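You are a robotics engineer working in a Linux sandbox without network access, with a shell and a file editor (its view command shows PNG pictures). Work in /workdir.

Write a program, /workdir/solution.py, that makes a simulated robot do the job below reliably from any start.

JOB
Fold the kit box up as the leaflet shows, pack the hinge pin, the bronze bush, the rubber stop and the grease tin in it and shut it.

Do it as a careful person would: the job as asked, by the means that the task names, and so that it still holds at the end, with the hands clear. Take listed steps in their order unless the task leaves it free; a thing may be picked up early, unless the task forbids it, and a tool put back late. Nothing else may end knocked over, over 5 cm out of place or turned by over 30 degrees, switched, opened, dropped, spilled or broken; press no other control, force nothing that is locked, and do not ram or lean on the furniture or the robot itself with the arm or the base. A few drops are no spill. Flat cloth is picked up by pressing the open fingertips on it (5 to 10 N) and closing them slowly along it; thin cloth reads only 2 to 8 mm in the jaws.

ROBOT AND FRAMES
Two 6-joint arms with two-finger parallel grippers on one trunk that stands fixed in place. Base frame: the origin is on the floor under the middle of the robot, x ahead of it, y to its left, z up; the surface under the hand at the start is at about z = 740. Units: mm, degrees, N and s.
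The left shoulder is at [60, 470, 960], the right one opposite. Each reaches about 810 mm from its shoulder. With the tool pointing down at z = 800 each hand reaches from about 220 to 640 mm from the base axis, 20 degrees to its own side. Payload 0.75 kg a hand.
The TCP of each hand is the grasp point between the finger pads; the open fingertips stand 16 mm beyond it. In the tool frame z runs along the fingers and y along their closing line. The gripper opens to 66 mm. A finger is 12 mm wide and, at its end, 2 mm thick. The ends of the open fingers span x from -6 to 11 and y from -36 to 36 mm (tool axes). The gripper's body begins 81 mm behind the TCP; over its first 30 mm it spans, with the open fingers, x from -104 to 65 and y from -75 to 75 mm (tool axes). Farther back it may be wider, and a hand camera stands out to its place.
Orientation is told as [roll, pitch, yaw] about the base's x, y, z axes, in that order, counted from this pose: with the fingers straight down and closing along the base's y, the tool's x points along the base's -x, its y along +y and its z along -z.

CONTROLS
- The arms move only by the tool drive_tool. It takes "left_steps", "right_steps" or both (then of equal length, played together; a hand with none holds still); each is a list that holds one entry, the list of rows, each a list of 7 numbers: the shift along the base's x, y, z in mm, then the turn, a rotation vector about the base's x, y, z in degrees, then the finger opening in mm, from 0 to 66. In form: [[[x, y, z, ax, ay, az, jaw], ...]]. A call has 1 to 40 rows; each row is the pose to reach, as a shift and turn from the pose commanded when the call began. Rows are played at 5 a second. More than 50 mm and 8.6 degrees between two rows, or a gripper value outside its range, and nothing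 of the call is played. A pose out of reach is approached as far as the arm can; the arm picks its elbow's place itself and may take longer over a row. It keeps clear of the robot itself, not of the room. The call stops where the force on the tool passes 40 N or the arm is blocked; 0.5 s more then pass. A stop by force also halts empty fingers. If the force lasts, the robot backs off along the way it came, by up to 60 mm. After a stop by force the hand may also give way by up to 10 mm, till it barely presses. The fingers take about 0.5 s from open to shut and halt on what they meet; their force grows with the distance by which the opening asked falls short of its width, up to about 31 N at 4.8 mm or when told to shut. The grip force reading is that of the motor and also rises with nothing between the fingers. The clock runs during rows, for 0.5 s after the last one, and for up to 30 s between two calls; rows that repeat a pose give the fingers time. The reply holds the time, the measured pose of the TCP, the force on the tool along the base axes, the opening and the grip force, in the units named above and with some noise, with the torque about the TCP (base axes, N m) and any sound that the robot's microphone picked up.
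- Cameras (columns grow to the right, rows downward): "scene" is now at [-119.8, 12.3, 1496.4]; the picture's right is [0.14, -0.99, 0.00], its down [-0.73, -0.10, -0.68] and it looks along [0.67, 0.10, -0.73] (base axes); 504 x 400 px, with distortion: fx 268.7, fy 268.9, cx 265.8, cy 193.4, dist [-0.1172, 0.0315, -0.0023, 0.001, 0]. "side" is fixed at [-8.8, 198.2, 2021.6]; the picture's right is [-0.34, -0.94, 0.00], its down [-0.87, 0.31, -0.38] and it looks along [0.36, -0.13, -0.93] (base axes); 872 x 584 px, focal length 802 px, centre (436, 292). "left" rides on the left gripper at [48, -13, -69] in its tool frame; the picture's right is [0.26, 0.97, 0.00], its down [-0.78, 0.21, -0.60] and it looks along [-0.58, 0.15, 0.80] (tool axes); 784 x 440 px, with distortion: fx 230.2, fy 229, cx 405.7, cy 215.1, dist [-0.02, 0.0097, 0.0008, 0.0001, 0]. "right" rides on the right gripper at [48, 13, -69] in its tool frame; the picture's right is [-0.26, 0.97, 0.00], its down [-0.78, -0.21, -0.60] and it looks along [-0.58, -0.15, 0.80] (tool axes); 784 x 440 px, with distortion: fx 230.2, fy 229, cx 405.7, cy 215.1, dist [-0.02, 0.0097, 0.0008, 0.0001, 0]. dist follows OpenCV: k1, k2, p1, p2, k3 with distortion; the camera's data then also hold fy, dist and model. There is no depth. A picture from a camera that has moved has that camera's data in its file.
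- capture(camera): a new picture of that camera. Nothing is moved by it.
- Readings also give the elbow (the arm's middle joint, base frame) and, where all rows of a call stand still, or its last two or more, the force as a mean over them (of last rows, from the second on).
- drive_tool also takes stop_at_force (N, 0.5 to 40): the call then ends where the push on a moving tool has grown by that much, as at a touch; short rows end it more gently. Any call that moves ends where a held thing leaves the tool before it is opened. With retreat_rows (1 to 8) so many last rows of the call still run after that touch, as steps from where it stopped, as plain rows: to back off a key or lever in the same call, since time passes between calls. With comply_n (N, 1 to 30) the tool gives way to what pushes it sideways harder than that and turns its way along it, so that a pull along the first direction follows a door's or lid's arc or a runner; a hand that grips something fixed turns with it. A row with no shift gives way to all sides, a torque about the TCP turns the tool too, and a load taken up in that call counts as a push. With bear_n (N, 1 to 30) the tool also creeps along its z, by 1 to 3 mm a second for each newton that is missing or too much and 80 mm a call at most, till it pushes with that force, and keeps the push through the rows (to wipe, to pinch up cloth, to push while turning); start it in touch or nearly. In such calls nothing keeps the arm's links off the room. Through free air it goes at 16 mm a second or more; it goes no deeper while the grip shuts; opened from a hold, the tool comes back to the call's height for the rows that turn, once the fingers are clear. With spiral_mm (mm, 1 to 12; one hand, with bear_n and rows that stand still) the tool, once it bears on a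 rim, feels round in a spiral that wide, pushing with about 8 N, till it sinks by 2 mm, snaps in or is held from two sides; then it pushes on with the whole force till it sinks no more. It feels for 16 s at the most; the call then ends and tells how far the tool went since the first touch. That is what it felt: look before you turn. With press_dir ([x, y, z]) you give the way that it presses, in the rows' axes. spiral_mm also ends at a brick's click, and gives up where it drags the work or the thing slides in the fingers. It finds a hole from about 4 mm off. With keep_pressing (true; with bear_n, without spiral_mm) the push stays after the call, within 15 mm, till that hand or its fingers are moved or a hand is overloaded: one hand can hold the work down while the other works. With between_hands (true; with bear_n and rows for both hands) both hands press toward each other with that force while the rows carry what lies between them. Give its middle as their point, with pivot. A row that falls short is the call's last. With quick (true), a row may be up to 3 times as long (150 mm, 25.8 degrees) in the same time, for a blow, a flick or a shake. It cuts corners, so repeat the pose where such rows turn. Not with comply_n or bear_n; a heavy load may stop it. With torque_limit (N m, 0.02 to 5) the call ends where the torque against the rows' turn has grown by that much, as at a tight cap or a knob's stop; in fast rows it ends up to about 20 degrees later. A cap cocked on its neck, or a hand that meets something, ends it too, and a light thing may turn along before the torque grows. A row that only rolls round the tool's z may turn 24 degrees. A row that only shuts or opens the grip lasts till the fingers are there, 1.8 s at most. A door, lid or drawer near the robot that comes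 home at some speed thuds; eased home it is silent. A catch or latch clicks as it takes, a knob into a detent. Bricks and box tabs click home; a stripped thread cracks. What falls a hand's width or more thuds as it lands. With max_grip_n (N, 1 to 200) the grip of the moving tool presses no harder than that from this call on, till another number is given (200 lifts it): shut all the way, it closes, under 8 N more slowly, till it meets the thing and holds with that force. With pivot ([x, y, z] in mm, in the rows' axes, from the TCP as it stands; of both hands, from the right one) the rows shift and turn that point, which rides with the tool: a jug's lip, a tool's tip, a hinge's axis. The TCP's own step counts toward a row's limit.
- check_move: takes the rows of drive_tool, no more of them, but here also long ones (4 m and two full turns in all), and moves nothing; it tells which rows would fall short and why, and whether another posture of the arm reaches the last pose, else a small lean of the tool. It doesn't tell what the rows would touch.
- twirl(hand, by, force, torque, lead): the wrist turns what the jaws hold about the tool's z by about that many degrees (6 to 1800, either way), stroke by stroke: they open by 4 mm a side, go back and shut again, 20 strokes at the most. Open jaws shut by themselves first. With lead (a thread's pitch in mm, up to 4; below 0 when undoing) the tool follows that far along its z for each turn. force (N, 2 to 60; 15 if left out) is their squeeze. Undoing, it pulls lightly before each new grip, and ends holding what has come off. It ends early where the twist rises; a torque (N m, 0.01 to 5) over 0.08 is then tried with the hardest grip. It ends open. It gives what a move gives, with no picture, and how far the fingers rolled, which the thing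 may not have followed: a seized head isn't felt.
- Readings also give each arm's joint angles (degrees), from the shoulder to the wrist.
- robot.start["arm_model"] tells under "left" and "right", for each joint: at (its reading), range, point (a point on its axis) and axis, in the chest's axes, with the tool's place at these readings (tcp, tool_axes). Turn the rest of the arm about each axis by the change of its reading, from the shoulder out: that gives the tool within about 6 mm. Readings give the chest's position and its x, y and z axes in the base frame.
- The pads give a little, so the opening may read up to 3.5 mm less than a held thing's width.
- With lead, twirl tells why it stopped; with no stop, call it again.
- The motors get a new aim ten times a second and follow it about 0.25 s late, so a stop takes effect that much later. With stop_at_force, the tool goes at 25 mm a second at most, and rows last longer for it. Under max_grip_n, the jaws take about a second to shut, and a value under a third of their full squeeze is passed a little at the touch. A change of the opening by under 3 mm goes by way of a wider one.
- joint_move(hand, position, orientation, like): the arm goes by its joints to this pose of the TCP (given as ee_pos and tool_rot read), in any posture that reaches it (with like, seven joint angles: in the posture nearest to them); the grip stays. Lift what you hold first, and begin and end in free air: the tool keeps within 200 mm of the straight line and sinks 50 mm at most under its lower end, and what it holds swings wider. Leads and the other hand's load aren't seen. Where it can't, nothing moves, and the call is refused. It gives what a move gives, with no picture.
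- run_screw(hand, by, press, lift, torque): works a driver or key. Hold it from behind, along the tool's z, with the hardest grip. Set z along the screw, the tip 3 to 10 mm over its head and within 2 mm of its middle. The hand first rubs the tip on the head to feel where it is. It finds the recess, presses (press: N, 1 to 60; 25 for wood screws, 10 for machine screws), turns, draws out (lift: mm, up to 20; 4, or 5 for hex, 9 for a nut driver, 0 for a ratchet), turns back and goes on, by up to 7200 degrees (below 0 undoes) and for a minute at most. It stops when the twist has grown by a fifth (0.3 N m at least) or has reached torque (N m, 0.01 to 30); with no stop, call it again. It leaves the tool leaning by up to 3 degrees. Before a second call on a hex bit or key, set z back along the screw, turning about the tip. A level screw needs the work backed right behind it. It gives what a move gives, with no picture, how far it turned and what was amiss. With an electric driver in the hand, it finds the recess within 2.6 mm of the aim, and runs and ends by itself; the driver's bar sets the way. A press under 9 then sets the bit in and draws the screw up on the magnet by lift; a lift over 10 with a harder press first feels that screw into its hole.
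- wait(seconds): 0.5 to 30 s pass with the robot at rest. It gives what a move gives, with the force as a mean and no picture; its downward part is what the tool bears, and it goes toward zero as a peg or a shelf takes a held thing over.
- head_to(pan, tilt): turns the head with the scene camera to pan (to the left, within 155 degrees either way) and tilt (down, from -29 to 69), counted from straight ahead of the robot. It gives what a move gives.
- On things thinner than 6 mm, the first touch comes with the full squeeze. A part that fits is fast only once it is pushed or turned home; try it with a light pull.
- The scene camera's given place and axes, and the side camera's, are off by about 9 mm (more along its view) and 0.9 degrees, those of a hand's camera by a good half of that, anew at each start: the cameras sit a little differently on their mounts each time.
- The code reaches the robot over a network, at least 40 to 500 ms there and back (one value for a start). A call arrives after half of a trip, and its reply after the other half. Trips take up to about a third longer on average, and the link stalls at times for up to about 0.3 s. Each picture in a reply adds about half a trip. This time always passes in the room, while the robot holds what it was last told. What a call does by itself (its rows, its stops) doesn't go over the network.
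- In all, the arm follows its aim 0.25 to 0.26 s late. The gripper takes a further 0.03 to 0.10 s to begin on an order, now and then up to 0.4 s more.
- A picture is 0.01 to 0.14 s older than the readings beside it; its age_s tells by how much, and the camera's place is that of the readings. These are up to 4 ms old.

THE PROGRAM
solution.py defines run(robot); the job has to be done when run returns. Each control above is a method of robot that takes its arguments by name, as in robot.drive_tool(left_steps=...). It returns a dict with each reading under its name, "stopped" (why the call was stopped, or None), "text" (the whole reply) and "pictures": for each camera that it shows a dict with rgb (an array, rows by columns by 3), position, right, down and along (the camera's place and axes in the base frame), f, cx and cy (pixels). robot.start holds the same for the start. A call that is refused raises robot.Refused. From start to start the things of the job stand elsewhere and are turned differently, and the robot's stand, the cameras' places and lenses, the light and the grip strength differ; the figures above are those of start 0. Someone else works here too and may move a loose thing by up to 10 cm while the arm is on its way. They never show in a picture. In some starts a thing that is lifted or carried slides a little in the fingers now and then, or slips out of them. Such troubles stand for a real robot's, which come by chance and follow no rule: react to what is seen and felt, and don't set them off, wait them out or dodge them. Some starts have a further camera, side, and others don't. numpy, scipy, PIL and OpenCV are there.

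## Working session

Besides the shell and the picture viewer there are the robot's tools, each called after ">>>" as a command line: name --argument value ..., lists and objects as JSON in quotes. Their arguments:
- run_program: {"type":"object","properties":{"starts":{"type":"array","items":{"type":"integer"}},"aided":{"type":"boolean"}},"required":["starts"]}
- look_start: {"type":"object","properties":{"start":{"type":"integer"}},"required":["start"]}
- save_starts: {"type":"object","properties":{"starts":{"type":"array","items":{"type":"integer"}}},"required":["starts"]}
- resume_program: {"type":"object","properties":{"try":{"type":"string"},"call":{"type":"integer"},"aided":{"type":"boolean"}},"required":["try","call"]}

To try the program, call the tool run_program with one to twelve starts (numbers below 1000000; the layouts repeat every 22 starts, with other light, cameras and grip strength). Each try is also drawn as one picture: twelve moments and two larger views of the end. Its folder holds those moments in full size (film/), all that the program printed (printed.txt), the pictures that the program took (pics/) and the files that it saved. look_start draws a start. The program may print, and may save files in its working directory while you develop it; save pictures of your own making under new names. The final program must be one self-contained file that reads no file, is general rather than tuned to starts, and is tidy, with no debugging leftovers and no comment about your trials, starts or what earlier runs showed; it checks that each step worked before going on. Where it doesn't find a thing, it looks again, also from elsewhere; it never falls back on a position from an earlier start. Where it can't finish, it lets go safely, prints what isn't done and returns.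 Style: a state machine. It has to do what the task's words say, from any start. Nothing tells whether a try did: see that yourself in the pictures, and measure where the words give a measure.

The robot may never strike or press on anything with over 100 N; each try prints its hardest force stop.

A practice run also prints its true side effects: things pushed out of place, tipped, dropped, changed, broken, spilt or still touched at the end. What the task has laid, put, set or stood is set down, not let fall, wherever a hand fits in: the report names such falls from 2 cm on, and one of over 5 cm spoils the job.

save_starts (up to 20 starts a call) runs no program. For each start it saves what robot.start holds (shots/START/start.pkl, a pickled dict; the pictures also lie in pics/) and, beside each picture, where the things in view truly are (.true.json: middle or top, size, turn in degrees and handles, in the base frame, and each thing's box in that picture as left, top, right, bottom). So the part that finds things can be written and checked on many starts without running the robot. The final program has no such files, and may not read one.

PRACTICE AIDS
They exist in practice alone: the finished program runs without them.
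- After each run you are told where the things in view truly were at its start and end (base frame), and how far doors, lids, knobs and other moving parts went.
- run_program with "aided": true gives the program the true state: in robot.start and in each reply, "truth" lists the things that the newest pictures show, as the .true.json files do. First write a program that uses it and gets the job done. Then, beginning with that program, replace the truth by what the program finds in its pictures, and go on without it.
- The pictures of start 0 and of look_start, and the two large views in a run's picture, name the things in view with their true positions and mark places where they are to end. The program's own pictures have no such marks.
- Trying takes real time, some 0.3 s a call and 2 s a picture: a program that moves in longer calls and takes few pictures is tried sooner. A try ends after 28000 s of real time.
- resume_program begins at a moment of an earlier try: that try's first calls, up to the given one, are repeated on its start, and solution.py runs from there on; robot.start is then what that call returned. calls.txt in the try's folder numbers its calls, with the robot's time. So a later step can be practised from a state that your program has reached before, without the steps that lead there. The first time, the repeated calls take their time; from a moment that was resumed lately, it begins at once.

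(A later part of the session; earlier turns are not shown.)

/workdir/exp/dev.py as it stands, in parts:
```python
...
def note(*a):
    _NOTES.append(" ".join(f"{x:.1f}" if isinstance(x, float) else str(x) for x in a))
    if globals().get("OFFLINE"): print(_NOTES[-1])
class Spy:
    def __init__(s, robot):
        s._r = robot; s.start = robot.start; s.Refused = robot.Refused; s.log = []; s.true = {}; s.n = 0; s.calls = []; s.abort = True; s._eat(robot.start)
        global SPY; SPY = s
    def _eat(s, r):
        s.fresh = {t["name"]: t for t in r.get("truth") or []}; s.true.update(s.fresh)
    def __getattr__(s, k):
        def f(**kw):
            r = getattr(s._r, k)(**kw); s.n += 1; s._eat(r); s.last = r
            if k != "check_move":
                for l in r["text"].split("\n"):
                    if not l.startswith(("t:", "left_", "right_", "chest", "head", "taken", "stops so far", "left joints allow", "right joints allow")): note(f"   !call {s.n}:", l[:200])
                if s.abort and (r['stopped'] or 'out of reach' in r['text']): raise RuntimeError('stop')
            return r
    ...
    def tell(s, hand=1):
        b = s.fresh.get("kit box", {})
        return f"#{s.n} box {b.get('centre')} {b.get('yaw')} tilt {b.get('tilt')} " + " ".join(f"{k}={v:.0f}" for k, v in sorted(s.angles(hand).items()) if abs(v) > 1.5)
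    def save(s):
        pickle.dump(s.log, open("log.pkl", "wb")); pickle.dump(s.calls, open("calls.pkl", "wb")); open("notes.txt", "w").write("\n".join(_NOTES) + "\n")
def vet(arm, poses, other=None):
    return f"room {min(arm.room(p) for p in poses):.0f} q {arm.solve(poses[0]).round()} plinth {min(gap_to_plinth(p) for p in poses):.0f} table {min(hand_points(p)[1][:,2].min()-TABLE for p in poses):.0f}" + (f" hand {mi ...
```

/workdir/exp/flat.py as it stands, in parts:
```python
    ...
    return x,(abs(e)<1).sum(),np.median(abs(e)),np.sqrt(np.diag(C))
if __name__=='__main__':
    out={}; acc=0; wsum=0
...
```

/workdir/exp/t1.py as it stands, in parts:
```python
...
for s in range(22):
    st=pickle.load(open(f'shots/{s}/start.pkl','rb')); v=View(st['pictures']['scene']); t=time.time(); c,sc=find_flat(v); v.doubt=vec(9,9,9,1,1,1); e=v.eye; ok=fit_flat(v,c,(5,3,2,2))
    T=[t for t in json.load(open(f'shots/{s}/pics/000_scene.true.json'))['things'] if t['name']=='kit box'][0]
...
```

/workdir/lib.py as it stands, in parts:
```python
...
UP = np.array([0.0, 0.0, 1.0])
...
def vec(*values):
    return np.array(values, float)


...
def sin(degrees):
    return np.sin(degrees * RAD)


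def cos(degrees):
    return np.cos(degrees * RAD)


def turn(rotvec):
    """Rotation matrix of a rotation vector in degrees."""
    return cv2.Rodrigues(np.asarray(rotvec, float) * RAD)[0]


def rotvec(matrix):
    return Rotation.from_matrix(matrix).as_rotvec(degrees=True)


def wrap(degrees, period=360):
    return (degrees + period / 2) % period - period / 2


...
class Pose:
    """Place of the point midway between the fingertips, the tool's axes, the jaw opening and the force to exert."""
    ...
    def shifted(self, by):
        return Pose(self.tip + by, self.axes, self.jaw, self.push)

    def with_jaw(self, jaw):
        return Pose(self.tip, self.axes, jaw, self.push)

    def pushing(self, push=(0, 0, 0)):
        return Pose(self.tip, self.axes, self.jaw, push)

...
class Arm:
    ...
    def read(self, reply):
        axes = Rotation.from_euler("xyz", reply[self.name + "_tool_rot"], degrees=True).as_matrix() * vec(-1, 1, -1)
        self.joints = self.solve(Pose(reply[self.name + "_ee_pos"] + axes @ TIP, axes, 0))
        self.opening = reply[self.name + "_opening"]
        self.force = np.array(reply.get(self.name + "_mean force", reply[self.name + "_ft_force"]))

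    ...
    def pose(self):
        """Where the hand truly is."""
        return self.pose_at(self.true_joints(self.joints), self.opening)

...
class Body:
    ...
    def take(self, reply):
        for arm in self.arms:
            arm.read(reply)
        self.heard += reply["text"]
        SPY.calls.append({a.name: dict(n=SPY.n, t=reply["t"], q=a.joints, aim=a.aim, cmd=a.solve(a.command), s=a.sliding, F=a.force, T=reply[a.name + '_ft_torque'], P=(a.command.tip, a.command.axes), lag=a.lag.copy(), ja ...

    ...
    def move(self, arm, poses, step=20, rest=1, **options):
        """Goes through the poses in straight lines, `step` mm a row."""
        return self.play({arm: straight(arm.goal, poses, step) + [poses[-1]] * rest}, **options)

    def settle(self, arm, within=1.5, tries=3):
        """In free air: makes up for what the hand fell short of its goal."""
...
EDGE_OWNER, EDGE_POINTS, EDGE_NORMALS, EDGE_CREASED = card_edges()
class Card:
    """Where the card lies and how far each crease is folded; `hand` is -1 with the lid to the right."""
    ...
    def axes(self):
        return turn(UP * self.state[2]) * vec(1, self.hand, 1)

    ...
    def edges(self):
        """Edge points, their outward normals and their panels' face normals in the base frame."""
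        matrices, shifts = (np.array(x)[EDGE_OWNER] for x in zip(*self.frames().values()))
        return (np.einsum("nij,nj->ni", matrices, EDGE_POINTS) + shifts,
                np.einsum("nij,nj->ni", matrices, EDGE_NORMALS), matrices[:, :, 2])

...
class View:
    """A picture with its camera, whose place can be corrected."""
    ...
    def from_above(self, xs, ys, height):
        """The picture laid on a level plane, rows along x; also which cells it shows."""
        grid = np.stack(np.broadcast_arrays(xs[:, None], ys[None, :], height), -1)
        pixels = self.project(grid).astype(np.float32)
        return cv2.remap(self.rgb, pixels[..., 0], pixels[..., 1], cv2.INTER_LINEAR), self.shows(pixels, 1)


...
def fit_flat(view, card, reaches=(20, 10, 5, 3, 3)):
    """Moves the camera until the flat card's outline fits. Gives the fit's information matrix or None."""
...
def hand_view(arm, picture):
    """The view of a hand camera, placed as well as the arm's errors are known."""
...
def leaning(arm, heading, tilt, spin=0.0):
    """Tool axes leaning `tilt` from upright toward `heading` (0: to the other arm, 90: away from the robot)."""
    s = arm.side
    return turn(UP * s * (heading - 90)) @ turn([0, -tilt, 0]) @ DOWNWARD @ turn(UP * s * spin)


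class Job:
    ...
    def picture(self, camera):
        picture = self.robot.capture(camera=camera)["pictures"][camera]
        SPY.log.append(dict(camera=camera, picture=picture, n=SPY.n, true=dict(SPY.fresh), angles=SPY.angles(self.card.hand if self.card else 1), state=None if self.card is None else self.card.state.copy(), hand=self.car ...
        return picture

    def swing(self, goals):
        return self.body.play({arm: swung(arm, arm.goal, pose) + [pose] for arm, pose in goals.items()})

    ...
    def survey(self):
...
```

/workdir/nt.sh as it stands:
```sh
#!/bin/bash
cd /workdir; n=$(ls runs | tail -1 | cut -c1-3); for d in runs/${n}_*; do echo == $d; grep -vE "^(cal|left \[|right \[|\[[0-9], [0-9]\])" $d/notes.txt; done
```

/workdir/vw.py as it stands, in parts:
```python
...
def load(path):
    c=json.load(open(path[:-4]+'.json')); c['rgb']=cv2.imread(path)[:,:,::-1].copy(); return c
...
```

>>> run_program --starts '[13]' --aided true

```text
start 13: the program ran to its end; ended at 96 s after 71 calls; force stops 0; side effects: none; picture: runs/013_start13/film.png
truly, at the start (base frame, mm): kit box middle [455.0, -109.0, 741.0], turned 5.0 degrees; hinge pin middle [421.0, -362.0, 750.0], turned 17.0 degrees; kit box inside top [455.0, -108.0, 743.0], turned 5.0 degrees; bronze bush middle [277.0, -309.0, 750.0], turned -140.0 degrees; rubber stop middle [362.0, 298.0, 750.0], turned -116.0 degrees; grease tin middle [318.0, 422.0, 750.0], turned -96.0 degrees; kit box left lid wing middle [331.0, 80.0, 741.0], turned to 0.0 degrees (shut 90.0, open 0.0); kit box lid middle [436.0, 87.0, 741.0], turned to 0.0 degrees (shut 90.0, open 0.0); kit box left back ear middle [330.0, -20.0, 741.0], turned to 0.0 degrees (shut 90.0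, open 0.0); kit box lid flap middle [427.0, 178.0, 741.0], turned to 0.0 degrees (shut 90.0, open 0.0); kit box left front ear middle [349.0, -223.0, 741.0], turned to -0.0 degrees (shut 90.0, open 0.0); kit box back wall middle [445.0, -9.0, 741.0], turned to -0.0 degrees (shut 90.0, open 0.0); kit box left side middle [339.0, -121.0, 741.0], turned to 0.0 degrees (shut 90.0, open 0.0); kit box front wall middle [465.0, -210.0, 741.0], turned to -0.0 degrees (shut 90.0, open 0.0); kit box wall top middle [467.0, -238.0, 741.0], turned to -0.0 degrees (shut 90.0, open 0.0); kit box inner wall middle [470.0, -265.0, 741.0], turned to 0.0 degrees (shut 90.0, open 0.0)
truly, at the end (base frame, mm): kit box middle [461.0, -105.0, 741.0], turned 6.0 degrees; hinge pin middle [421.0, -362.0, 750.0], turned 17.0 degrees; kit box inside top [461.0, -104.0, 743.0], turned 6.0 degrees; bronze bush middle [277.0, -309.0, 750.0], turned -140.0 degrees; rubber stop middle [362.0, 298.0, 750.0], turned -116.0 degrees; grease tin middle [318.0, 422.0, 750.0], turned -96.0 degrees; kit box left side middle [346.0, -117.0, 744.0], turned to 5.3 degrees (shut 90.0, open 0.0); kit box left front ear middle [356.0, -219.0, 744.0], turned to 0.0 degrees (shut 90.0, open 0.0); kit box left back ear middle [336.0, -17.0, 744.0], turned to 0.3 degrees (shut 90.0, open 0.0); kit box front wall middle [472.0, -206.0, 742.0], turned to 0.2 degrees (shut 90.0, open 0.0); kit box back wall middle [451.0, -5.0, 742.0], turned to 0.1 degrees (shut 90.0, open 0.0); kit box wall top middle [474.0, -234.0, 742.0], turned to -0.0 degrees (shut 90.0, open 0.0); kit box inner wall middle [477.0, -261.0, 742.0], turned to -0.0 degrees (shut 90.0, open 0.0); kit box left lid wing middle [336.0, 83.0, 742.0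], turned to 0.1 degrees (shut 90.0, open 0.0); kit box right side middle [577.0, -94.0, 742.0], turned to 0.1 degrees (shut 90.0, open 0.0); kit box lid middle [441.0, 91.0, 742.0], turned to -0.1 degrees (shut 90.0, open 0.0)
truly, parts that move: kit box left lid wing turns from 90 (shut) to 0 (open) degrees: 0 at the start, 0 to 0.1 on the way, 0.1 at the end; kit box lid turns from 90 (shut) to 0 (open) degrees: 0 at the start, -0.2 to 0 on the way, -0.1 at the end; kit box left back ear turns from 90 (shut) to 0 (open) degrees: 0 at the start, 0 to 0.3 on the way, 0.3 at the end; kit box lid flap turns from 90 (shut) to 0 (open) degrees: 0 at the start, 0 to 0 on the way, 0 at the end; kit box left front ear turns from 90 (shut) to 0 (open) degrees: -0 at the start, -0 to -0 on the way, 0 at the end; kit box back wall turns from 90 (shut) to 0 (open) degrees: -0 at the start, -0 to 0.1 on the way, 0.1 at the end; kit box left side turns from 90 (shut) to 0 (open) degrees: 0 at the start, 0 to 16 on the way, 5.3 at the end; kit box front wall turns from 90 (shut) to 0 (open) degrees: -0 at the start, -0 to 0.2 on the way, 0.2 at the end
```

```bash
cd /workdir && ./nt.sh
```

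```text
== runs/013_start13
reloc [-0.6 -0.8 -0.5] 0.1 [ 452.7 -108.8    6.1]
down [-144.1  -19.8    1.9] [-78.3 -19.8   4.6] jaw 65.9 F [-2.3 -2.7 16. ] #36 box [455.0, -109.0, 741.0] 5.0 tilt 0 
pinched [-139.8  -20.     2.1] [-78.6 -19.9   4.6] jaw 61.2 F [-4.5 -4.6 16.2] #37 box [455.0, -109.0, 741.0] 6.0 tilt 0 
rot 2 T [-0.15, -0.69, -0.27] g 2.7 [-139.4  -20.1    7.2] [-78.7 -20.    4.7] jaw 60.8 F [-7.1 -4.8 16.9] #38 box [455.0, -109.0, 741.0] 6.0 tilt 0 near side=6
rot 6 T [-0.06, -0.81, -0.23] g 5.7 [-138.5  -20.1   11.1] [-78.1 -19.9   4.5] jaw 60.8 F [-8.7 -7.1 17.8] #39 box [455.0, -109.0, 741.0] 6.0 tilt 0 near side=11
rot 10 T [-0.12, -0.53, -0.13] g 0.2 [-135.3  -20.    14.9] [-78.  -19.8   4.8] jaw 58.1 F [-7.6 -6.  18. ] #40 box [455.0, -109.0, 741.0] 6.0 tilt 0 
open [-138.6  -19.1   16.5] [-74.9 -18.9   4.9] jaw 64.7 F [-3.1 -3.1 18.2] #41 box [457.0, -108.0, 741.0] 6.0 tilt 0 
up [-139.   -16.6   45.9] [-74.2 -17.1  34.2] jaw 65.9 F [ 1.3  1.3 -4.8] #42 box [457.0, -108.0, 741.0] 6.0 tilt 0 
off [-151.8  -19.    61.8] [-90.  -18.6  84.7] jaw 65.9 F [ 5.3  7.1 -4.1] #43 box [457.0, -108.0, 741.0] 6.0 tilt 0 
reloc [-2.1 -2.8 -0.5] 0.1 [ 454.8 -105.9    6.2]
down [-143.3  -20.3    2.1] [-77.4 -20.3   4.6] jaw 65.9 F [ 1.1  2.  21.9] #48 box [457.0, -108.0, 741.0] 6.0 tilt 0 
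pinched [-139.1  -20.2    2.5] [-77.6 -20.1   4.7] jaw 61.6 F [-5.4 -4.5 19.4] #49 box [457.0, -108.0, 741.0] 6.0 tilt 0 
rot 2 T [-0.11, -0.79, -0.24] g 9.0 [-139.1  -20.3    6.7] [-77.6 -20.2   4.8] jaw 61.6 F [-4.7 -6.2 18.1] #50 box [457.0, -108.0, 741.0] 6.0 tilt 0 near side=6
rot 6 T [-0.18, -0.88, -0.21] g 7.9 [-138.   -20.4   11.1] [-77.2 -20.3   4.9] jaw 61.2 F [-7.6 -7.1 20. ] #51 box [457.0, -108.0, 741.0] 6.0 tilt 0 near side=11
rot 10 T [-0.19, -0.96, -0.25] g 8.9 [-136.8  -20.1   15.3] [-76.9 -19.9   4.8] jaw 60.8 F [-8.3 -8.2 21. ] #52 box [457.0, -108.0, 741.0] 6.0 tilt 0 near side=16
rot 14 T [-0.23, -0.6, -0.02] g 0.1 [-134.8  -20.4   18.8] [-77.2 -20.3   4.7] jaw 59.3 F [-4.5 -4.4 19.1] #53 box [457.0, -108.0, 741.0] 6.0 tilt 0 near side=10
open [-136.5  -18.9   20.3] [-74.  -19.    4.8] jaw 64.4 F [-3.1 -3.4 21.3] #54 box [460.0, -106.0, 741.0] 6.0 tilt 0 near side=3
up [-139.5  -19.6   47.8] [-75.7 -20.5  31.3] jaw 65.9 F [ 0.1  0.1 -5.5] #55 box [460.0, -106.0, 741.0] 6.0 tilt 0 near side=3
off [-152.9  -18.7   60.9] [-91.  -18.2  83.6] jaw 65.9 F [ 5.2  7.1 -3.8] #56 box [460.0, -106.0, 741.0] 6.0 tilt 0 near side=3
reloc [-2.7 -2.3 -1.2] 0.2 [ 457.3 -103.1    6.4]
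down [-147.4  -21.2    5.7] [-81.9 -20.8   4.6] jaw 65.5 F [ 2.   4.3 20.8] #63 box [460.0, -106.0, 741.0] 6.0 tilt 0 near side=3
pinched [-140.9  -21.     5.9] [-84.7 -20.8   4.9] jaw 56.2 F [-3.1 -2.9 18. ] #64 box [458.0, -107.0, 741.0] 6.0 tilt 0 near side=4
rot 2 T [-0.1, -0.66, -0.07] g 13.1 [-140.6  -21.3    6.9] [-84.5 -21.    4.5] jaw 56.2 F [-4.9 -3.3 18.5] #65 box [458.0, -107.0, 741.0] 6.0 tilt 0 near side=5
rot 6 T [-0.04, -0.7, -0.11] g 12.2 [-140.1  -21.2   10.7] [-84.2 -21.    4.7] jaw 56.2 F [-5.7 -5.9 20.4] #66 box [458.0, -107.0, 741.0] 6.0 tilt 0 near side=10
rot 10 T [-0.16, -0.63, 0.01] g 0.1 [-135.2  -21.1   13.6] [-84.5 -20.7   4.7] jaw 51.5 F [-6.1 -5.5 19.2] #67 box [458.0, -107.0, 741.0] 6.0 tilt 0 near side=5
open [-143.8  -20.2   16.5] [-80.5 -20.    4.8] jaw 64.4 F [-5.5 -4.1 21.3] #68 box [461.0, -105.0, 741.0] 6.0 tilt 0 near side=5
up [-140.7  -16.1   50.8] [-76.2 -16.9  39.3] jaw 65.5 F [-0.3 -0.1 -5.2] #69 box [461.0, -105.0, 741.0] 6.0 tilt 0 near side=5
off [-152.1  -18.1   68.3] [-90.7 -17.9  91. ] jaw 65.5 F [ 5.6  7.3 -3.6] #70 box [461.0, -105.0, 741.0] 6.0 tilt 0 near side=5
```

```bash
cd /workdir && cat >> exp/dev.py <<'E'
def mark(job, name):
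    """Saves the job's state so that a later try can resume here."""
    def plain(o):
        if isinstance(o, Arm): return ("Arm", o.name)
        if isinstance(o, (Pose, Card)): return (type(o).__name__, dict(o.__dict__))
        if isinstance(o, dict): return ("dict", {k: plain(v) for k, v in o.items()})
        return ("", o)
    state = dict(job={k: plain(v) for k, v in job.__dict__.items() if k not in ("robot", "body")},
                 **{a.name: {k: plain(v) for k, v in a.__dict__.items()} for a in job.body.arms})
    SPY.marks[name] = (SPY.n, pickle.dumps(state)); note(f"== {name} @{SPY.n} t={SPY.t}", SPY.tell(job.card.hand if job.card else 1))
    pickle.dump(SPY.marks, open("marks.pkl", "wb"))
def restore(job, blob=None):
    blob = blob or globals().get("RESUME")
    if not blob: return None
    import base64
    name, SPY.n, state = pickle.loads(base64.b64decode(blob)); state = pickle.loads(state)
    def rich(o):
        kind, v = o
        if kind == "Arm": return getattr(job.body, v)
        if kind == "dict": return {k: rich(x) for k, x in v.items()}
        if kind:
            x = globals()[kind].__new__(globals()[kind]); x.__dict__.update(v); return x
        return v
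    for o, key in ((job, "job"), (job.body.left, "left"), (job.body.right, "right")):
        o.__dict__.update({k: rich(v) for k, v in state[key].items()})
    return name
E
python3 - <<'E'
s=open('/workdir/exp/dev.py').read()
s=s.replace("s.abort = True;","s.abort = True; s.marks = {}; s.t = 0;").replace("s.last = r","s.last = r; s.t = r.get('t', s.t)")
open('/workdir/exp/dev.py','w').write(s)
E
cat > build.sh <<'E'
#!/bin/bash
# ./build.sh exp/eN.py [runs/NNN_startS mark] : practice build (optionally to resume at a mark);  lib.py is for offline use
cd /workdir
(cat src/*.py exp/dev.py; echo "OFFLINE=True") > lib.py
[ -n "$1" ] && cat src/*.py exp/dev.py $1 > solution.py
[ -n "$2" ] && python3 - "$2" "$3" <<'P'
import sys,pickle,base64
n,s=pickle.load(open(sys.argv[1]+'/marks.pkl','rb'))[sys.argv[2]]
open('solution.py','a').write(f"\nRESUME={base64.b64encode(pickle.dumps((sys.argv[2],n,s)))!r}\n"); print('resume at call',n)
P
python3 -m py_compile solution.py
E
cat > exp/e7.py <<'E'
def run(robot):
    j=Job(Spy(robot)); b=j.body
    try:
        at=restore(j)
        if not at: j.survey(); mark(j,'surveyed')
        c=j.card; H,W=j.lid_arm,j.front_arm
        def say(tag,a=None):
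            a=a or W; p=a.pose; note(tag,*[(p.tip+s*p.axes[:,1]*p.jaw/2-c.at(0,0,0))@c.axes for s in(1,)],'jaw',a.opening,'F',a.force,SPY.tell())
        def relocate():
            v=hand_view(W,j.picture(W.name)); e,A=v.eye,v.axes
            if fit_flat(v,c) is None: note('nofit'); return
            D=A@v.axes.T; t=W.pose.tip; t2=v.eye+D.T@(t-e); yaw=rotvec(D)[2]
            c.state[:2]=(t+turn(UP*yaw)@(c.at(0,0,0)-t2))[:2]; c.state[2]+=yaw
        def F(u,h,ramp,jaw=66,v=-20,side=1,push=(0,0,0)):
            R=c.axes@turn([0,-ramp,0])@leaning(W,0,0); return Pose(c.at(u,v,h)-R@vec(0,side*jaw/2,0),R,jaw,push)
        now=lambda: SPY.true['kit box left side']['now']
        grip,press=10,14
        for k in range(3):
            j.swing({W:F(-144,70,2)}); relocate(); r=2.8
            b.move(W,[F(-144,8,r)]); b.settle(W,1)
            I=lambda r,jaw,f,u=-78:F(u,4,r,jaw,side=-1,push=-f*UP)
            b.move(W,[I(r,66,2),I(r,66,press)],step=4); say('down')
            b.move(W,[I(r,61,press,-79).with_jaw(52)],rest=4,max_grip_n=grip); say('pinched')
            for a in range(6,[7,11,46][k],4):
                b.move(W,[I(-a,61-a/15,press,-79).with_jaw(52)],step=1); say(f'rot {a} T {SPY.calls[-1][W.name]["T"]} g {SPY.last[W.name+"_finger_force"]}')
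                if now()<a-3: break
            b.take(j.robot.wait(seconds=8)); say('held')
            b.move(W,[W.goal.with_jaw(66)],rest=2,max_grip_n=200); say(f'open {now()}')
            b.move(W,[W.goal.pushing().shifted(UP*30),F(-155,60,20)],rest=2); say(f'off {now()}')
            if now()>4: break
        mark(j,'cracked')
        hold=Pose(c.at(45,60,6),leaning(H,15,42),30)
        j.swing({W:F(-152,50,30,v=-50),H:hold.shifted(UP*40)}); b.move(H,[hold.shifted(UP*10)]); b.settle(H)
        b.move(H,[hold,hold.pushing(-4*UP),hold.pushing(-15*UP)],step=6); relocate()
        b.move(W,[F(-146,8,30,v=-50)]); b.settle(W,1)
        for u,h in((-146,2),(-138,2.5),(-134,4),(-125,15),(-112,25),(-95,25),(-115,25),(-150,25),(-150,4),(-130,4),(-112,25),(-95,25),(-80,30),(-70,30),(-95,30),(-140,30)):
            b.move(W,[F(u,h,30 if u<-100 else 10,v=-50)],step=6); say(f'fold {u} {h}')
        j.picture(W.name)
    except Exception: note(traceback.format_exc())
    finally: SPY.save()
E
./build.sh exp/e7.py
```

```text
(no output)
```

>>> run_program --starts '[13]' --aided true

```text
start 13: the program ran to its end; ended at 170 s after 102 calls; force stops 0; side effects: kit box is still touched; picture: runs/014_start13/film.png
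truly, at the start (base frame, mm): kit box middle [455.0, -109.0, 741.0], turned 5.0 degrees; hinge pin middle [421.0, -362.0, 750.0], turned 17.0 degrees; kit box inside top [455.0, -108.0, 743.0], turned 5.0 degrees; bronze bush middle [277.0, -309.0, 750.0], turned -140.0 degrees; rubber stop middle [362.0, 298.0, 750.0], turned -116.0 degrees; grease tin middle [318.0, 422.0, 750.0], turned -96.0 degrees; kit box left lid wing middle [331.0, 80.0, 741.0], turned to 0.0 degrees (shut 90.0, open 0.0); kit box lid middle [436.0, 87.0, 741.0], turned to 0.0 degrees (shut 90.0, open 0.0); kit box left back ear middle [330.0, -20.0, 741.0], turned to 0.0 degrees (shut 90.0, open 0.0); kit box lid flap middle [427.0, 178.0, 741.0], turned to 0.0 degrees (shut 90.0, open 0.0); kit box left front ear middle [349.0, -223.0, 741.0], turned to -0.0 degrees (shut 90.0, open 0.0); kit box back wall middle [445.0, -9.0, 741.0], turned to -0.0 degrees (shut 90.0, open 0.0); kit box left side middle [339.0, -121.0, 741.0], turned to 0.0 degrees (shut 90.0, open 0.0); kit box front wall middle [465.0, -210.0, 741.0], turned to -0.0 degrees (shut 90.0, open 0.0); kit box wall top middle [467.0, -238.0, 741.0], turned to -0.0 degrees (shut 90.0, open 0.0); kit box inner wall middle [470.0, -265.0, 741.0], turned to 0.0 degrees (shut 90.0, open 0.0)
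truly, at the end (base frame, mm): kit box middle [466.0, -96.0, 741.0], turned 6.0 degrees; hinge pin middle [421.0, -362.0, 750.0], turned 17.0 degrees; kit box inside top [466.0, -94.0, 743.0], turned 6.0 degrees; bronze bush middle [277.0, -309.0, 750.0], turned -140.0 degrees; rubber stop middle [362.0, 298.0, 750.0], turned -116.0 degrees; grease tin middle [318.0, 422.0, 750.0], turned -96.0 degrees; kit box back wall middle [456.0, 5.0, 741.0], turned to 0.2 degrees (shut 90.0, open 0.0); kit box left side middle [357.0, -107.0, 758.0], turned to 43.0 degrees (shut 90.0, open 0.0); kit box left front ear middle [368.0, -209.0, 758.0], turned to -0.0 degrees (shut 90.0, open 0.0); kit box right back ear middle [571.0, 16.0, 742.0], turned to 0.6 degrees (shut 90.0, open 0.0); kit box right side middle [582.0, -84.0, 742.0], turned to 0.1 degrees (shut 90.0, open 0.0); kit box lid middle [446.0, 100.0, 742.0], turned to -0.2 degrees (shut 90.0, open 0.0); kit box front wall middle [477.0, -197.0, 742.0], turned to 0.1 degrees (shut 90.0, open 0.0); kit box left back ear middle [347.0, -7.0, 758.0], turned to 0.0 degrees (shut 90.0, open 0.0); kit box right lid wing middle [551.0, 114.0, 742.0], turned to 0.0 degrees (shut 90.0, open 0.0); kit box wall top middle [480.0, -225.0, 742.0], turned to -0.0 degrees (shut 90.0, open 0.0)
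truly, parts that move: kit box left lid wing turns from 90 (shut) to 0 (open) degrees: 0 at the start, 0 to 0.3 on the way, 0.3 at the end; kit box lid turns from 90 (shut) to 0 (open) degrees: 0 at the start, -0.2 to 0 on the way, -0.2 at the end; kit box left back ear turns from 90 (shut) to 0 (open) degrees: 0 at the start, 0 to 0 on the way, 0 at the end; kit box lid flap turns from 90 (shut) to 0 (open) degrees: 0 at the start, 0 to 0 on the way, 0 at the end; kit box left front ear turns from 90 (shut) to 0 (open) degrees: -0 at the start, -0 to -0 on the way, -0 at the end; kit box back wall turns from 90 (shut) to 0 (open) degrees: -0 at the start, -0 to 0.2 on the way, 0.2 at the end; kit box left side turns from 90 (shut) to 0 (open) degrees: 0 at the start, 0 to 84.6 on the way, 43 at the end; kit box front wall turns from 90 (shut) to 0 (open) degrees: -0 at the start, -0 to 0.2 on the way, 0.1 at the end
```

```bash
cd /workdir && ./nt.sh
```

```text
== runs/014_start13
== surveyed @29 t=42.5 #29 box [455.0, -109.0, 741.0] 5.0 tilt 0 
down [-144.8  -19.5    1.7] jaw 65.5 F [ 2.8  0.4 19.6] #36 box [455.0, -109.0, 741.0] 5.0 tilt 0 
pinched [-140.3  -19.7    2. ] jaw 59.3 F [-4.6 -5.  18.6] #37 box [454.0, -109.0, 741.0] 5.0 tilt 0 
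rot 6 T [-0.08, -0.78, -0.28] g 7.6 [-139.1  -19.8   11.2] jaw 58.9 F [-8.5 -7.7 19.7] #38 box [454.0, -109.0, 741.0] 5.0 tilt 0 near side=11
held [-138.7  -19.5   11.3] jaw 58.9 F [-7.6 -7.  18.3] #39 box [454.0, -109.0, 741.0] 5.0 tilt 0 near side=11
open 0.0 [-143.   -18.9   12.2] jaw 64.7 F [-7.9 -6.7 18.5] #40 box [456.0, -108.0, 741.0] 5.0 tilt 0 
off 0.0 [-152.1  -17.2   62.3] jaw 65.5 F [ 5.7  6.9 -3.7] #41 box [456.0, -108.0, 741.0] 5.0 tilt 0 
down [-143.1  -20.4    1.8] jaw 65.5 F [ 1.8  0.5 17. ] #48 box [456.0, -109.0, 741.0] 6.0 tilt 0 
pinched [-140.6  -20.4    1.9] jaw 60.8 F [-5.8 -6.  17.8] #49 box [454.0, -109.0, 741.0] 5.0 tilt 0 
rot 6 T [-0.06, -0.77, -0.27] g 7.5 [-138.9  -20.    11.7] jaw 60.5 F [-10.2  -9.3  17. ] #50 box [455.0, -108.0, 741.0] 5.0 tilt 0 near side=12
rot 10 T [-0.11, -0.77, -0.28] g 8.2 [-137.3  -19.6   15.3] jaw 60.1 F [-9.5 -8.9 15. ] #51 box [456.0, -107.0, 741.0] 6.0 tilt 0 near side=16
held [-136.6  -18.8   15.4] jaw 60.1 F [-8.5 -8.2 16.4] #52 box [456.0, -107.0, 741.0] 5.0 tilt 0 near side=16
open 3.2 [-139.7  -18.    16.3] jaw 64.7 F [-6.3 -6.  16.9] #53 box [458.0, -106.0, 741.0] 5.0 tilt 0 near side=3
off 3.2 [-149.1  -15.4   64.8] jaw 65.9 F [ 5.4  7.  -3.4] #54 box [458.0, -106.0, 741.0] 5.0 tilt 0 near side=3
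down [-144.8  -21.5    1.8] jaw 65.5 F [ 0.1 -3.  20.9] #60 box [458.0, -106.0, 741.0] 5.0 tilt 0 near side=3
pinched [-140.6  -21.7    2.1] jaw 59.3 F [-5.8 -7.2 21.4] #61 box [456.0, -106.0, 741.0] 5.0 tilt 0 near side=3
rot 6 T [-0.07, -0.88, -0.08] g 9.0 [-139.3  -21.4   11.3] jaw 58.9 F [ -8.7 -10.3  20.9] #62 box [456.0, -106.0, 741.0] 5.0 tilt 0 near side=14
rot 10 T [-0.24, -0.81, -0.06] g 8.5 [-138.6  -21.2   14.8] jaw 58.5 F [-6.5 -8.7 20.4] #63 box [457.0, -106.0, 741.0] 5.0 tilt 0 near side=19
rot 14 T [-0.15, -0.88, -0.06] g 8.9 [-136.7  -20.8   19. ] jaw 58.1 F [-10.1  -9.7  21.4] #64 box [457.0, -105.0, 741.0] 5.0 tilt 0 near side=24
rot 18 T [-0.23, -0.88, -0.26] g 7.7 [-134.5  -20.3   22.6] jaw 57.7 F [-11.1 -11.4  21.5] #65 box [457.0, -105.0, 741.0] 5.0 tilt 0 near side=29
rot 22 T [-0.24, -0.79, -0.26] g 8.6 [-132.1  -19.6   26.5] jaw 57.3 F [-10.9 -10.6  21.3] #66 box [458.0, -104.0, 741.0] 5.0 tilt 0 near side=34
rot 26 T [-0.24, -0.78, -0.14] g 8.4 [-129.9  -19.6   29.7] jaw 56.6 F [-11.2 -10.4  22.1] #67 box [458.0, -104.0, 741.0] 5.0 tilt 0 near side=38
rot 30 T [-0.21, -0.69, -0.09] g 8.3 [-126.9  -18.8   32.8] jaw 55.8 F [-10.7 -11.   22.1] #68 box [458.0, -104.0, 741.0] 5.0 tilt 0 near side=43
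rot 34 T [-0.24, -0.6, -0.09] g 7.9 [-124.3  -18.6   35.7] jaw 55.0 F [-10.7 -11.4  22.4] #69 box [458.0, -104.0, 741.0] 5.0 tilt 0 near side=48
rot 38 T [-0.08, -0.51, 0.08] g 7.6 [-121.   -17.6   38.5] jaw 53.4 F [-12.1 -11.6  23.7] #70 box [459.0, -103.0, 741.0] 5.0 tilt 0 near side=52
rot 42 T [0.03, -0.52, 0.29] g 5.7 [-117.9  -17.2   40.9] jaw 53.0 F [-11.2 -11.8  22.3] #71 box [460.0, -103.0, 741.0] 4.0 tilt 0 near side=56
held [-117.3  -16.2   40.8] jaw 52.6 F [-9.5 -9.5 21.7] #72 box [460.0, -103.0, 741.0] 4.0 tilt 0 near side=56
open 30.0 [-122.3  -14.7   47.3] jaw 62.4 F [-12.4 -10.6  25.2] #73 box [462.0, -102.0, 741.0] 4.0 tilt 0 near side=30
off 30.0 [-153.5  -17.3   61.7] jaw 65.9 F [ 5.7  7.3 -3.6] #74 box [462.0, -102.0, 741.0] 4.0 tilt 0 near side=30
== cracked @74 t=131.2 #74 box [462.0, -102.0, 741.0] 4.0 tilt 0 near side=30
fold -146 2 [-144.4  -49.6    3.1] jaw 65.9 F [1.1 0.6 3.7] #86 box [460.0, -99.0, 741.0] 4.0 tilt 0 near side=30
fold -138 2.5 [-144.3  -50.1    2.4] jaw 65.9 F [-10.9  -9.8  11.4] #87 box [460.0, -99.0, 741.0] 4.0 tilt 0 near side=30
fold -134 4 [-143.   -49.8    2.6] jaw 65.9 F [-10.7  -7.8  10.1] #88 box [460.0, -99.0, 741.0] 4.0 tilt 0 near side=30
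fold -125 15 [-127.7  -53.4   13. ] jaw 65.9 F [-1.   0.2 -6.5] #89 box [460.0, -99.0, 741.0] 4.0 tilt 0 near side=30
fold -112 25 [-118.3  -52.1   21.1] jaw 65.9 F [-3.9 -0.6 -6. ] #90 box [460.0, -99.0, 741.0] 4.0 tilt 0 near side=45
fold -95 25 [-105.1  -51.8   19.8] jaw 65.9 F [-11.5  -7.1   3.1] #91 box [460.0, -99.0, 741.0] 4.0 tilt 0 near side=68
fold -115 25 [-118.2  -55.    21.8] jaw 65.9 F [ 4.9  5.7 -6.9] #92 box [460.0, -99.0, 741.0] 4.0 tilt 0 near side=46
fold -150 25 [-151.1  -55.1   24.3] jaw 65.9 F [ 4.9  6.4 -4.8] #93 box [460.0, -99.0, 741.0] 4.0 tilt 0 near side=34
fold -150 4 [-153.5  -56.4    2.5] jaw 65.9 F [-3.  -4.3 11.3] #94 box [460.0, -99.0, 741.0] 4.0 tilt 0 near side=34
fold -130 4 [-142.1  -50.1    2.4] jaw 65.9 F [-8.7 -7.3  4.5] #95 box [460.0, -99.0, 741.0] 4.0 tilt 0 near side=34
fold -112 25 [-116.6  -53.3   21.4] jaw 65.9 F [-1.5 -0.3 -8.6] #96 box [460.0, -99.0, 741.0] 4.0 tilt 0 near side=47
fold -95 25 [-104.2  -52.5   19.4] jaw 65.9 F [-11.7  -6.8   3. ] #97 box [460.0, -99.0, 741.0] 4.0 tilt 0 near side=69
fold -80 30 [-95.6 -52.5  22. ] jaw 65.9 F [-15.1  -7.8   1.8] #98 box [461.0, -98.0, 741.0] 4.0 tilt 0 near side=82
fold -70 30 [-87.3 -53.   21.3] jaw 65.9 F [-16.4 -11.1   3.8] #99 box [466.0, -96.0, 741.0] 6.0 tilt 0 near side=85
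fold -95 30 [-99.3 -55.1  23.8] jaw 65.9 F [ 8.   6.7 -5.2] #100 box [466.0, -96.0, 741.0] 6.0 tilt 0 near side=66
fold -140 30 [-140.5  -54.7   30.3] jaw 65.9 F [ 4.9  6.4 -5. ] #101 box [466.0, -96.0, 741.0] 6.0 tilt 0 near side=43
```

```bash
cd /workdir
cat > exp/e8.py <<'E'
def run(robot):
    j=Job(Spy(robot)); b=j.body
    try:
        at=restore(j)
        c=j.card; H,W=j.lid_arm,j.front_arm; c.state[:3]=(458,-99,5)
        def say(tag,a=None):
            a=a or W; p=a.pose; note(tag,*[(p.tip+s*p.axes[:,1]*p.jaw/2-c.at(0,0,0))@c.axes for s in(1,)],'F',a.force@c.axes,SPY.tell())
        def F(u,h,ramp,jaw=0,v=-20,side=1,push=(0,0,0)):
            R=c.axes@turn([0,-ramp,0])@leaning(W,0,15); return Pose(c.at(u,v,h)-R@vec(0,side*jaw/2,0),R,jaw,push)
        A=lambda a,r=38:F(-91.5-r*cos(a)-3*sin(a),1.5+r*sin(a)-3*cos(a),20)
        hold=Pose(c.at(40,40,6),leaning(H,10,42),50)
        j.swing({W:F(-152,50,20),H:hold.shifted(UP*40)}); b.move(H,[hold.shifted(UP*10)]); b.settle(H)
        b.move(H,[hold,hold.pushing(-4*UP),hold.pushing(-18*UP)],step=6)
        note(vet(W,[A(a) for a in range(20,180,10)],hold))
        b.move(W,[F(-150,12,20),A(20)]); b.settle(W,1); last=20
        for top,dwell,back in((90,0,30),(90,15,30),(120,0,40),(150,0,50),(175,0,60),(185,10,60)):
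            b.move(W,[A(a) for a in range(last,top+1,5)],step=6); say(f'at {top}')
            if dwell: b.take(j.robot.wait(seconds=dwell)); say('held')
            b.move(W,[A(a) for a in range(top,back-1,-10)],step=10); say(f'back {back}'); last=back
        b.take(j.robot.wait(seconds=15)); say('later')
        j.picture(W.name)
        b.move(W,[F(-130,70,0),F(-60,70,0),F(-60,35,0)]); mark(j,'stood')
        for u,h in((-100,35),(-115,28),(-125,15)):
            b.move(W,[F(u,h,0)],step=5); say(f'out {u}'); b.move(W,[F(-100,35,0),F(-70,35,0)],step=10); say('in')
    except Exception: note(traceback.format_exc())
    finally: SPY.save()
E
python3 - <<'E'
s=open('/workdir/exp/dev.py').read()
s=s.replace("        global SPY; SPY = s","""        global SPY; SPY = s
        if globals().get("RESUME"):
            dummy = dict(position=np.zeros(3), right=vec(1, 0, 0), down=vec(0, 1, 0), along=UP)
            s.start = dict(s.start if "left_ee_pos" in s.start else robot.wait(seconds=0.5), pictures=dict(left=dummy, right=dummy))""")
open('/workdir/exp/dev.py','w').write(s)
E
./build.sh exp/e8.py runs/014_start13 cracked
```

```text
resume at call 74
```

>>> resume_program --try "014_start13" --call 74 --aided true

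```text
start 13: the program ran to its end; ended at 204 s after 22 calls; force stops 1, the hardest at 40 N; side effects: kit box left side is still touched; picture: runs/015_start13/film.png
truly, at the start (base frame, mm): kit box middle [455.0, -109.0, 741.0], turned 5.0 degrees; hinge pin middle [421.0, -362.0, 750.0], turned 17.0 degrees; kit box inside top [455.0, -108.0, 743.0], turned 5.0 degrees; bronze bush middle [277.0, -309.0, 750.0], turned -140.0 degrees; rubber stop middle [362.0, 298.0, 750.0], turned -116.0 degrees; grease tin middle [318.0, 422.0, 750.0], turned -96.0 degrees; kit box left lid wing middle [331.0, 80.0, 741.0], turned to 0.0 degrees (shut 90.0, open 0.0); kit box lid middle [436.0, 87.0, 741.0], turned to 0.0 degrees (shut 90.0, open 0.0); kit box left back ear middle [330.0, -20.0, 741.0], turned to 0.0 degrees (shut 90.0, open 0.0); kit box lid flap middle [427.0, 178.0, 741.0], turned to 0.0 degrees (shut 90.0, open 0.0); kit box left front ear middle [349.0, -223.0, 741.0], turned to -0.0 degrees (shut 90.0, open 0.0); kit box back wall middle [445.0, -9.0, 741.0], turned to -0.0 degrees (shut 90.0, open 0.0); kit box left side middle [339.0, -121.0, 741.0], turned to 0.0 degrees (shut 90.0, open 0.0); kit box front wall middle [465.0, -210.0, 741.0], turned to -0.0 degrees (shut 90.0, open 0.0); kit box wall top middle [467.0, -238.0, 741.0], turned to -0.0 degrees (shut 90.0, open 0.0); kit box inner wall middle [470.0, -265.0, 741.0], turned to 0.0 degrees (shut 90.0, open 0.0)
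truly, at the end (base frame, mm): kit box middle [476.0, -87.0, 741.0], turned 8.0 degrees; hinge pin middle [421.0, -362.0, 750.0], turned 17.0 degrees; kit box inside top [476.0, -86.0, 743.0], turned 8.0 degrees; bronze bush middle [277.0, -309.0, 750.0], turned -140.0 degrees; rubber stop middle [362.0, 298.0, 750.0], turned -116.0 degrees; grease tin middle [318.0, 422.0, 750.0], turned -96.0 degrees; kit box left side middle [409.0, -97.0, 750.0], turned to 159.2 degrees (shut 90.0, open 0.0); kit box left front ear middle [410.0, -178.0, 777.0], turned to -75.6 degrees (shut 90.0, open 0.0); kit box back wall middle [462.0, 13.0, 742.0], turned to 0.0 degrees (shut 90.0, open 0.0); kit box right back ear middle [576.0, 29.0, 742.0], turned to 0.5 degrees (shut 90.0, open 0.0); kit box front wall middle [491.0, -188.0, 742.0], turned to 0.3 degrees (shut 90.0, open 0.0); kit box right side middle [591.0, -70.0, 742.0], turned to 0.4 degrees (shut 90.0, open 0.0); kit box left back ear middle [387.0, -20.0, 775.0], turned to -75.6 degrees (shut 90.0, open 0.0); kit box wall top middle [495.0, -215.0, 742.0], turned to -0.1 degrees (shut 90.0, open 0.0); kit box inner wall middle [499.0, -242.0, 742.0], turned to -0.0 degrees (shut 90.0, open 0.0); kit box lid middle [448.0, 108.0, 742.0], turned to -0.0 degrees (shut 90.0, open 0.0)
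truly, parts that move: kit box left lid wing turns from 90 (shut) to 0 (open) degrees: 0 at the start, 0 to 0.3 on the way, 0.3 at the end; kit box lid turns from 90 (shut) to 0 (open) degrees: 0 at the start, -0.2 to 0 on the way, -0 at the end; kit box left back ear turns from 90 (shut) to 0 (open) degrees: 0 at the start, -77.3 to 0 on the way, -75.6 at the end; kit box lid flap turns from 90 (shut) to 0 (open) degrees: 0 at the start, 0 to 0 on the way, 0 at the end; kit box left front ear turns from 90 (shut) to 0 (open) degrees: -0 at the start, -77.4 to -0 on the way, -75.6 at the end; kit box back wall turns from 90 (shut) to 0 (open) degrees: -0 at the start, -0 to 0.2 on the way, 0 at the end; kit box left side turns from 90 (shut) to 0 (open) degrees: 0 at the start, 0 to 161 on the way, 159.2 at the end; kit box front wall turns from 90 (shut) to 0 (open) degrees: -0 at the start, -0 to 0.4 on the way, 0.3 at the end
```

```bash
cd /workdir && ./nt.sh
```

```text
== runs/015_start13
room 1 q [ 54.  27. 121. -30.   9. -15.] plinth 36 table 61 hand 58
at 90 [-84.8 -23.2  42.4] F [-10.1  -1.8   4.1] #85 box [472.0, -91.0, 741.0] 8.0 tilt 0 near side=85
back 30 [-113.   -26.7   22.6] F [-3.6 -1.3  8. ] #86 box [472.0, -91.0, 741.0] 8.0 tilt 0 near side=48
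at 90 [-81.7 -27.   41.1] F [-10.3  -4.    3.5] #87 box [472.0, -91.0, 741.0] 8.0 tilt 0 near side=88
held [-79.7 -27.   41.1] F [-7.9 -2.9  3.5] #88 box [472.0, -91.0, 741.0] 8.0 tilt 0 near side=91
back 30 [-109.1  -31.5   20.6] F [1.1 1.1 5.2] #89 box [472.0, -91.0, 741.0] 8.0 tilt 0 near side=54
at 120 [-63.6 -26.   36.9] F [-10.9  -5.3   3.9] #90 box [471.0, -91.0, 741.0] 8.0 tilt 0 near side=117
back 40 [-104.5  -31.6   27. ] F [1.7 0.8 3.2] #91 box [471.0, -91.0, 741.0] 8.0 tilt 0 near side=60
at 150 [-50.4 -25.1  26.6] F [-16.1  -8.9  12.9] #92 box [472.0, -91.0, 741.0] 8.0 tilt 0 near back ear=-17 near front ear=-17 near side=143
back 50 [-99.5 -31.2  34.1] F [4.7 2.4 0.8] #93 box [472.0, -91.0, 741.0] 8.0 tilt 0 near back ear=-6 near front ear=-6 near side=74
at 175 [-41.5 -24.5  17.4] F [-19.  -10.1  20.4] #94 box [473.0, -90.0, 741.0] 8.0 tilt 0 near back ear=-77 near front ear=-77 near side=161
back 60 [-91.3 -30.5  39.7] F [ 6.3  4.2 -4.8] #95 box [473.0, -90.0, 741.0] 8.0 tilt 0 near back ear=-37 near front ear=-37 near side=85
   !call 96: stopped in row 27 (right hand): the force on the tool passed its limit at 40 N (the readings are from after the stop); the commanded pose is now the measured one
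Traceback (most recent call last):
  File "solution.py", line 842, in run
    b.move(W,[A(a) for a in range(last,top+1,5)],step=6); say(f'at {top}')
    ~~~~~~^^^^^^^^^^^^^^^^^^^^^^^^^^^^^^^^^^^^^^^^^^^^^^
  File "solution.py", line 233, in move
    return self.play({arm: straight(arm.goal, poses, step) + [poses[-1]] * rest}, **options)
           ~~~~~~~~~^^^^^^^^^^^^^^^^^^^^^^^^^^^^^^^^^^^^^^^^^^^^^^^^^^^^^^^^^^^^^^^^^^^^^^^^
  File "solution.py", line 221, in play
    reply = self.robot.drive_tool(**steps, **options)
  File "solution.py", line 783, in f
    if s.abort and (r['stopped'] or 'out of reach' in r['text']): raise RuntimeError('stop')
                                                                  ^^^^^^^^^^^^^^^^^^^^^^^^^^
RuntimeError: stop
```

View /workdir/runs/015_start13/film.png

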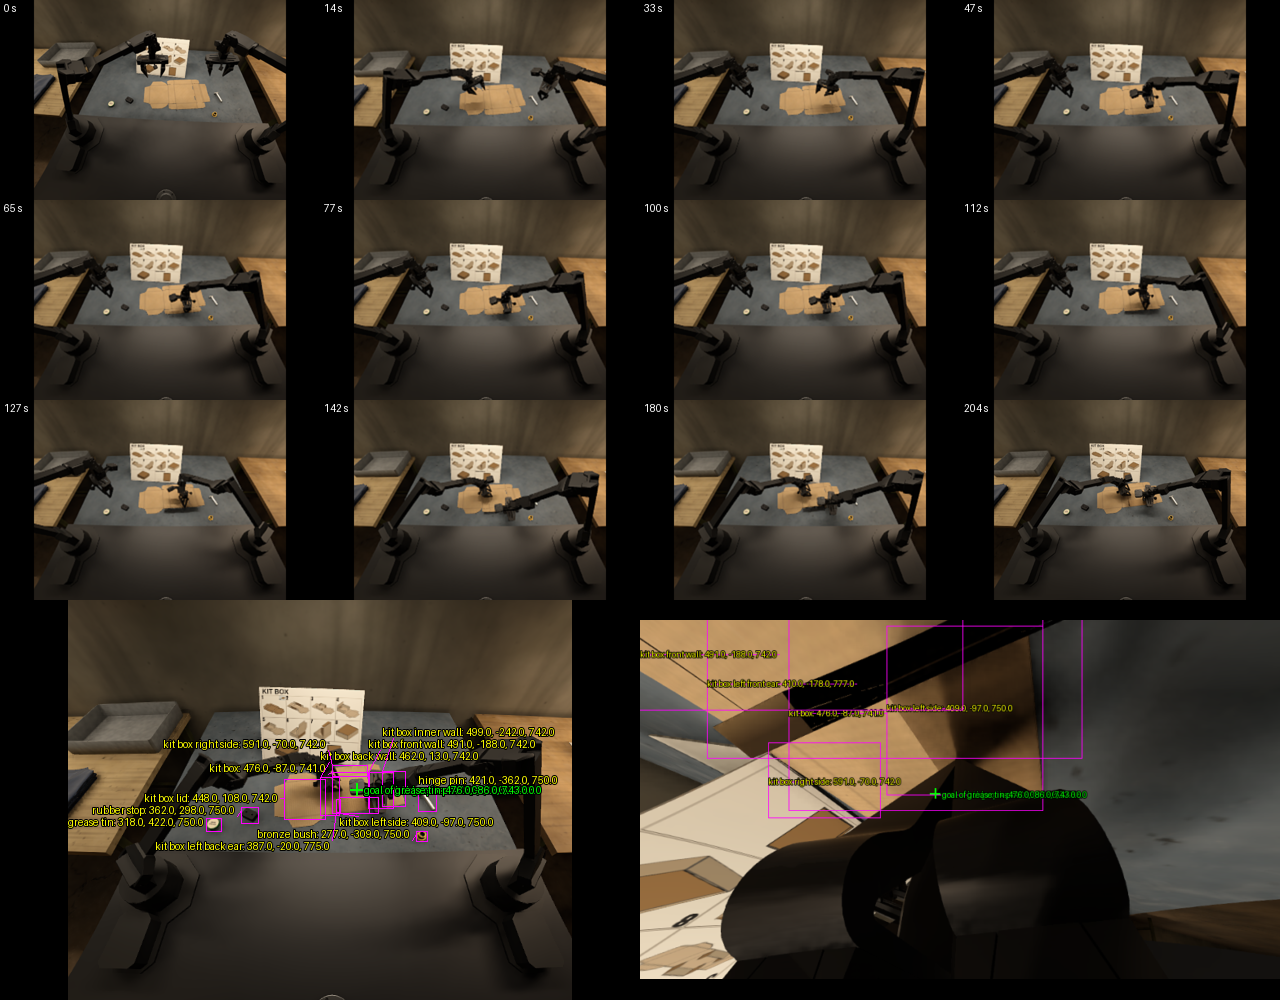

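```bash
cd /workdir
cat > exp/lay.py <<'E'
import sys; sys.path.insert(0,'.')
from lib import *
import json,glob
EDGE={**{s:200 for s in(1,8,9,11,13,17,19)},**{s:255 for s in(2,3,6,10,12,16,18,21)},**{s:300 for s in(0,4,5,7,14,15,20)}}
def truth(s):
    T={}
    for f in glob.glob(f'shots/{s}/pics/*.true.json'):
        d=json.load(open(f)); d=d if isinstance(d,list) else d['things']
        for t in d: T[t['name']]=t
    return T
def tcard(T):
    b=T['kit box']; return Card(*b['centre'][:2],wrap(b['yaw'],180),1 if abs(b['yaw'])<90 else -1)
ITEMS=('hinge pin','bronze bush','rubber stop','grease tin')
if __name__=='__main__':
    tiles=[]
    for s in range(22):
        T=truth(s); c=tcard(T); st=pickle.load(open(f'shots/{s}/start.pkl','rb'))
        xs,ys=np.arange(760,160,-3.),np.arange(570,-570,-3.)
        im=np.clip(View(st['pictures']['side']).from_above(xs,ys,742)[0][...,::-1]*1.5,0,255).astype('uint8').copy()
        px=lambda p:(int((570-p[1])/3),int((760-p[0])/3))
        for n in ITEMS: cv2.circle(im,px(T[n]['centre']),int(T[n]['size'][0]/6),(0,0,255),1)
        k=Card(420,-40*c.hand,0,c.hand)
        for p in k.edges()[0][~EDGE_CREASED]: cv2.circle(im,px(p),0,(0,255,0),1)
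        cv2.putText(im,str(s),(3,15),0,.5,(255,255,255)); tiles.append(im)
    tiles+=[tiles[0]*0]*2
    cv2.imwrite('pics/v.png',np.vstack([np.hstack(tiles[i:i+4]) for i in range(0,24,4)]))
    print(T['hinge pin'],T['kit box'],T['kit box left side'])
E
python3 exp/lay.py
```

```text
{'name': 'hinge pin', 'centre': [474.0, -462.0, 750.0], 'size': [84.0, 33.0, 22.0], 'yaw': -102.0, 'tilt': 2, 'foot_top_z': [738.0, 762.0], 'box': [-13, 129, 28, 149]} {'name': 'kit box', 'centre': [458.0, -141.0, 741.0], 'size': [183.0, 153.0, 3.0], 'yaw': -2.0, 'tilt': 0, 'foot_top_z': [740.0, 743.0], 'box': [165, 72, 310, 215]} {'name': 'kit box left side', 'centre': [342.0, -138.0, 741.0], 'moves': 'turns', 'axis': [0.03, 1.0, 0.0], 'pivot': [366.0, -139.0, 741.0], 'now': 0.0, 'shut_open': [90.0, 0.0], 'box': [147, 19, 300, 99]}
```

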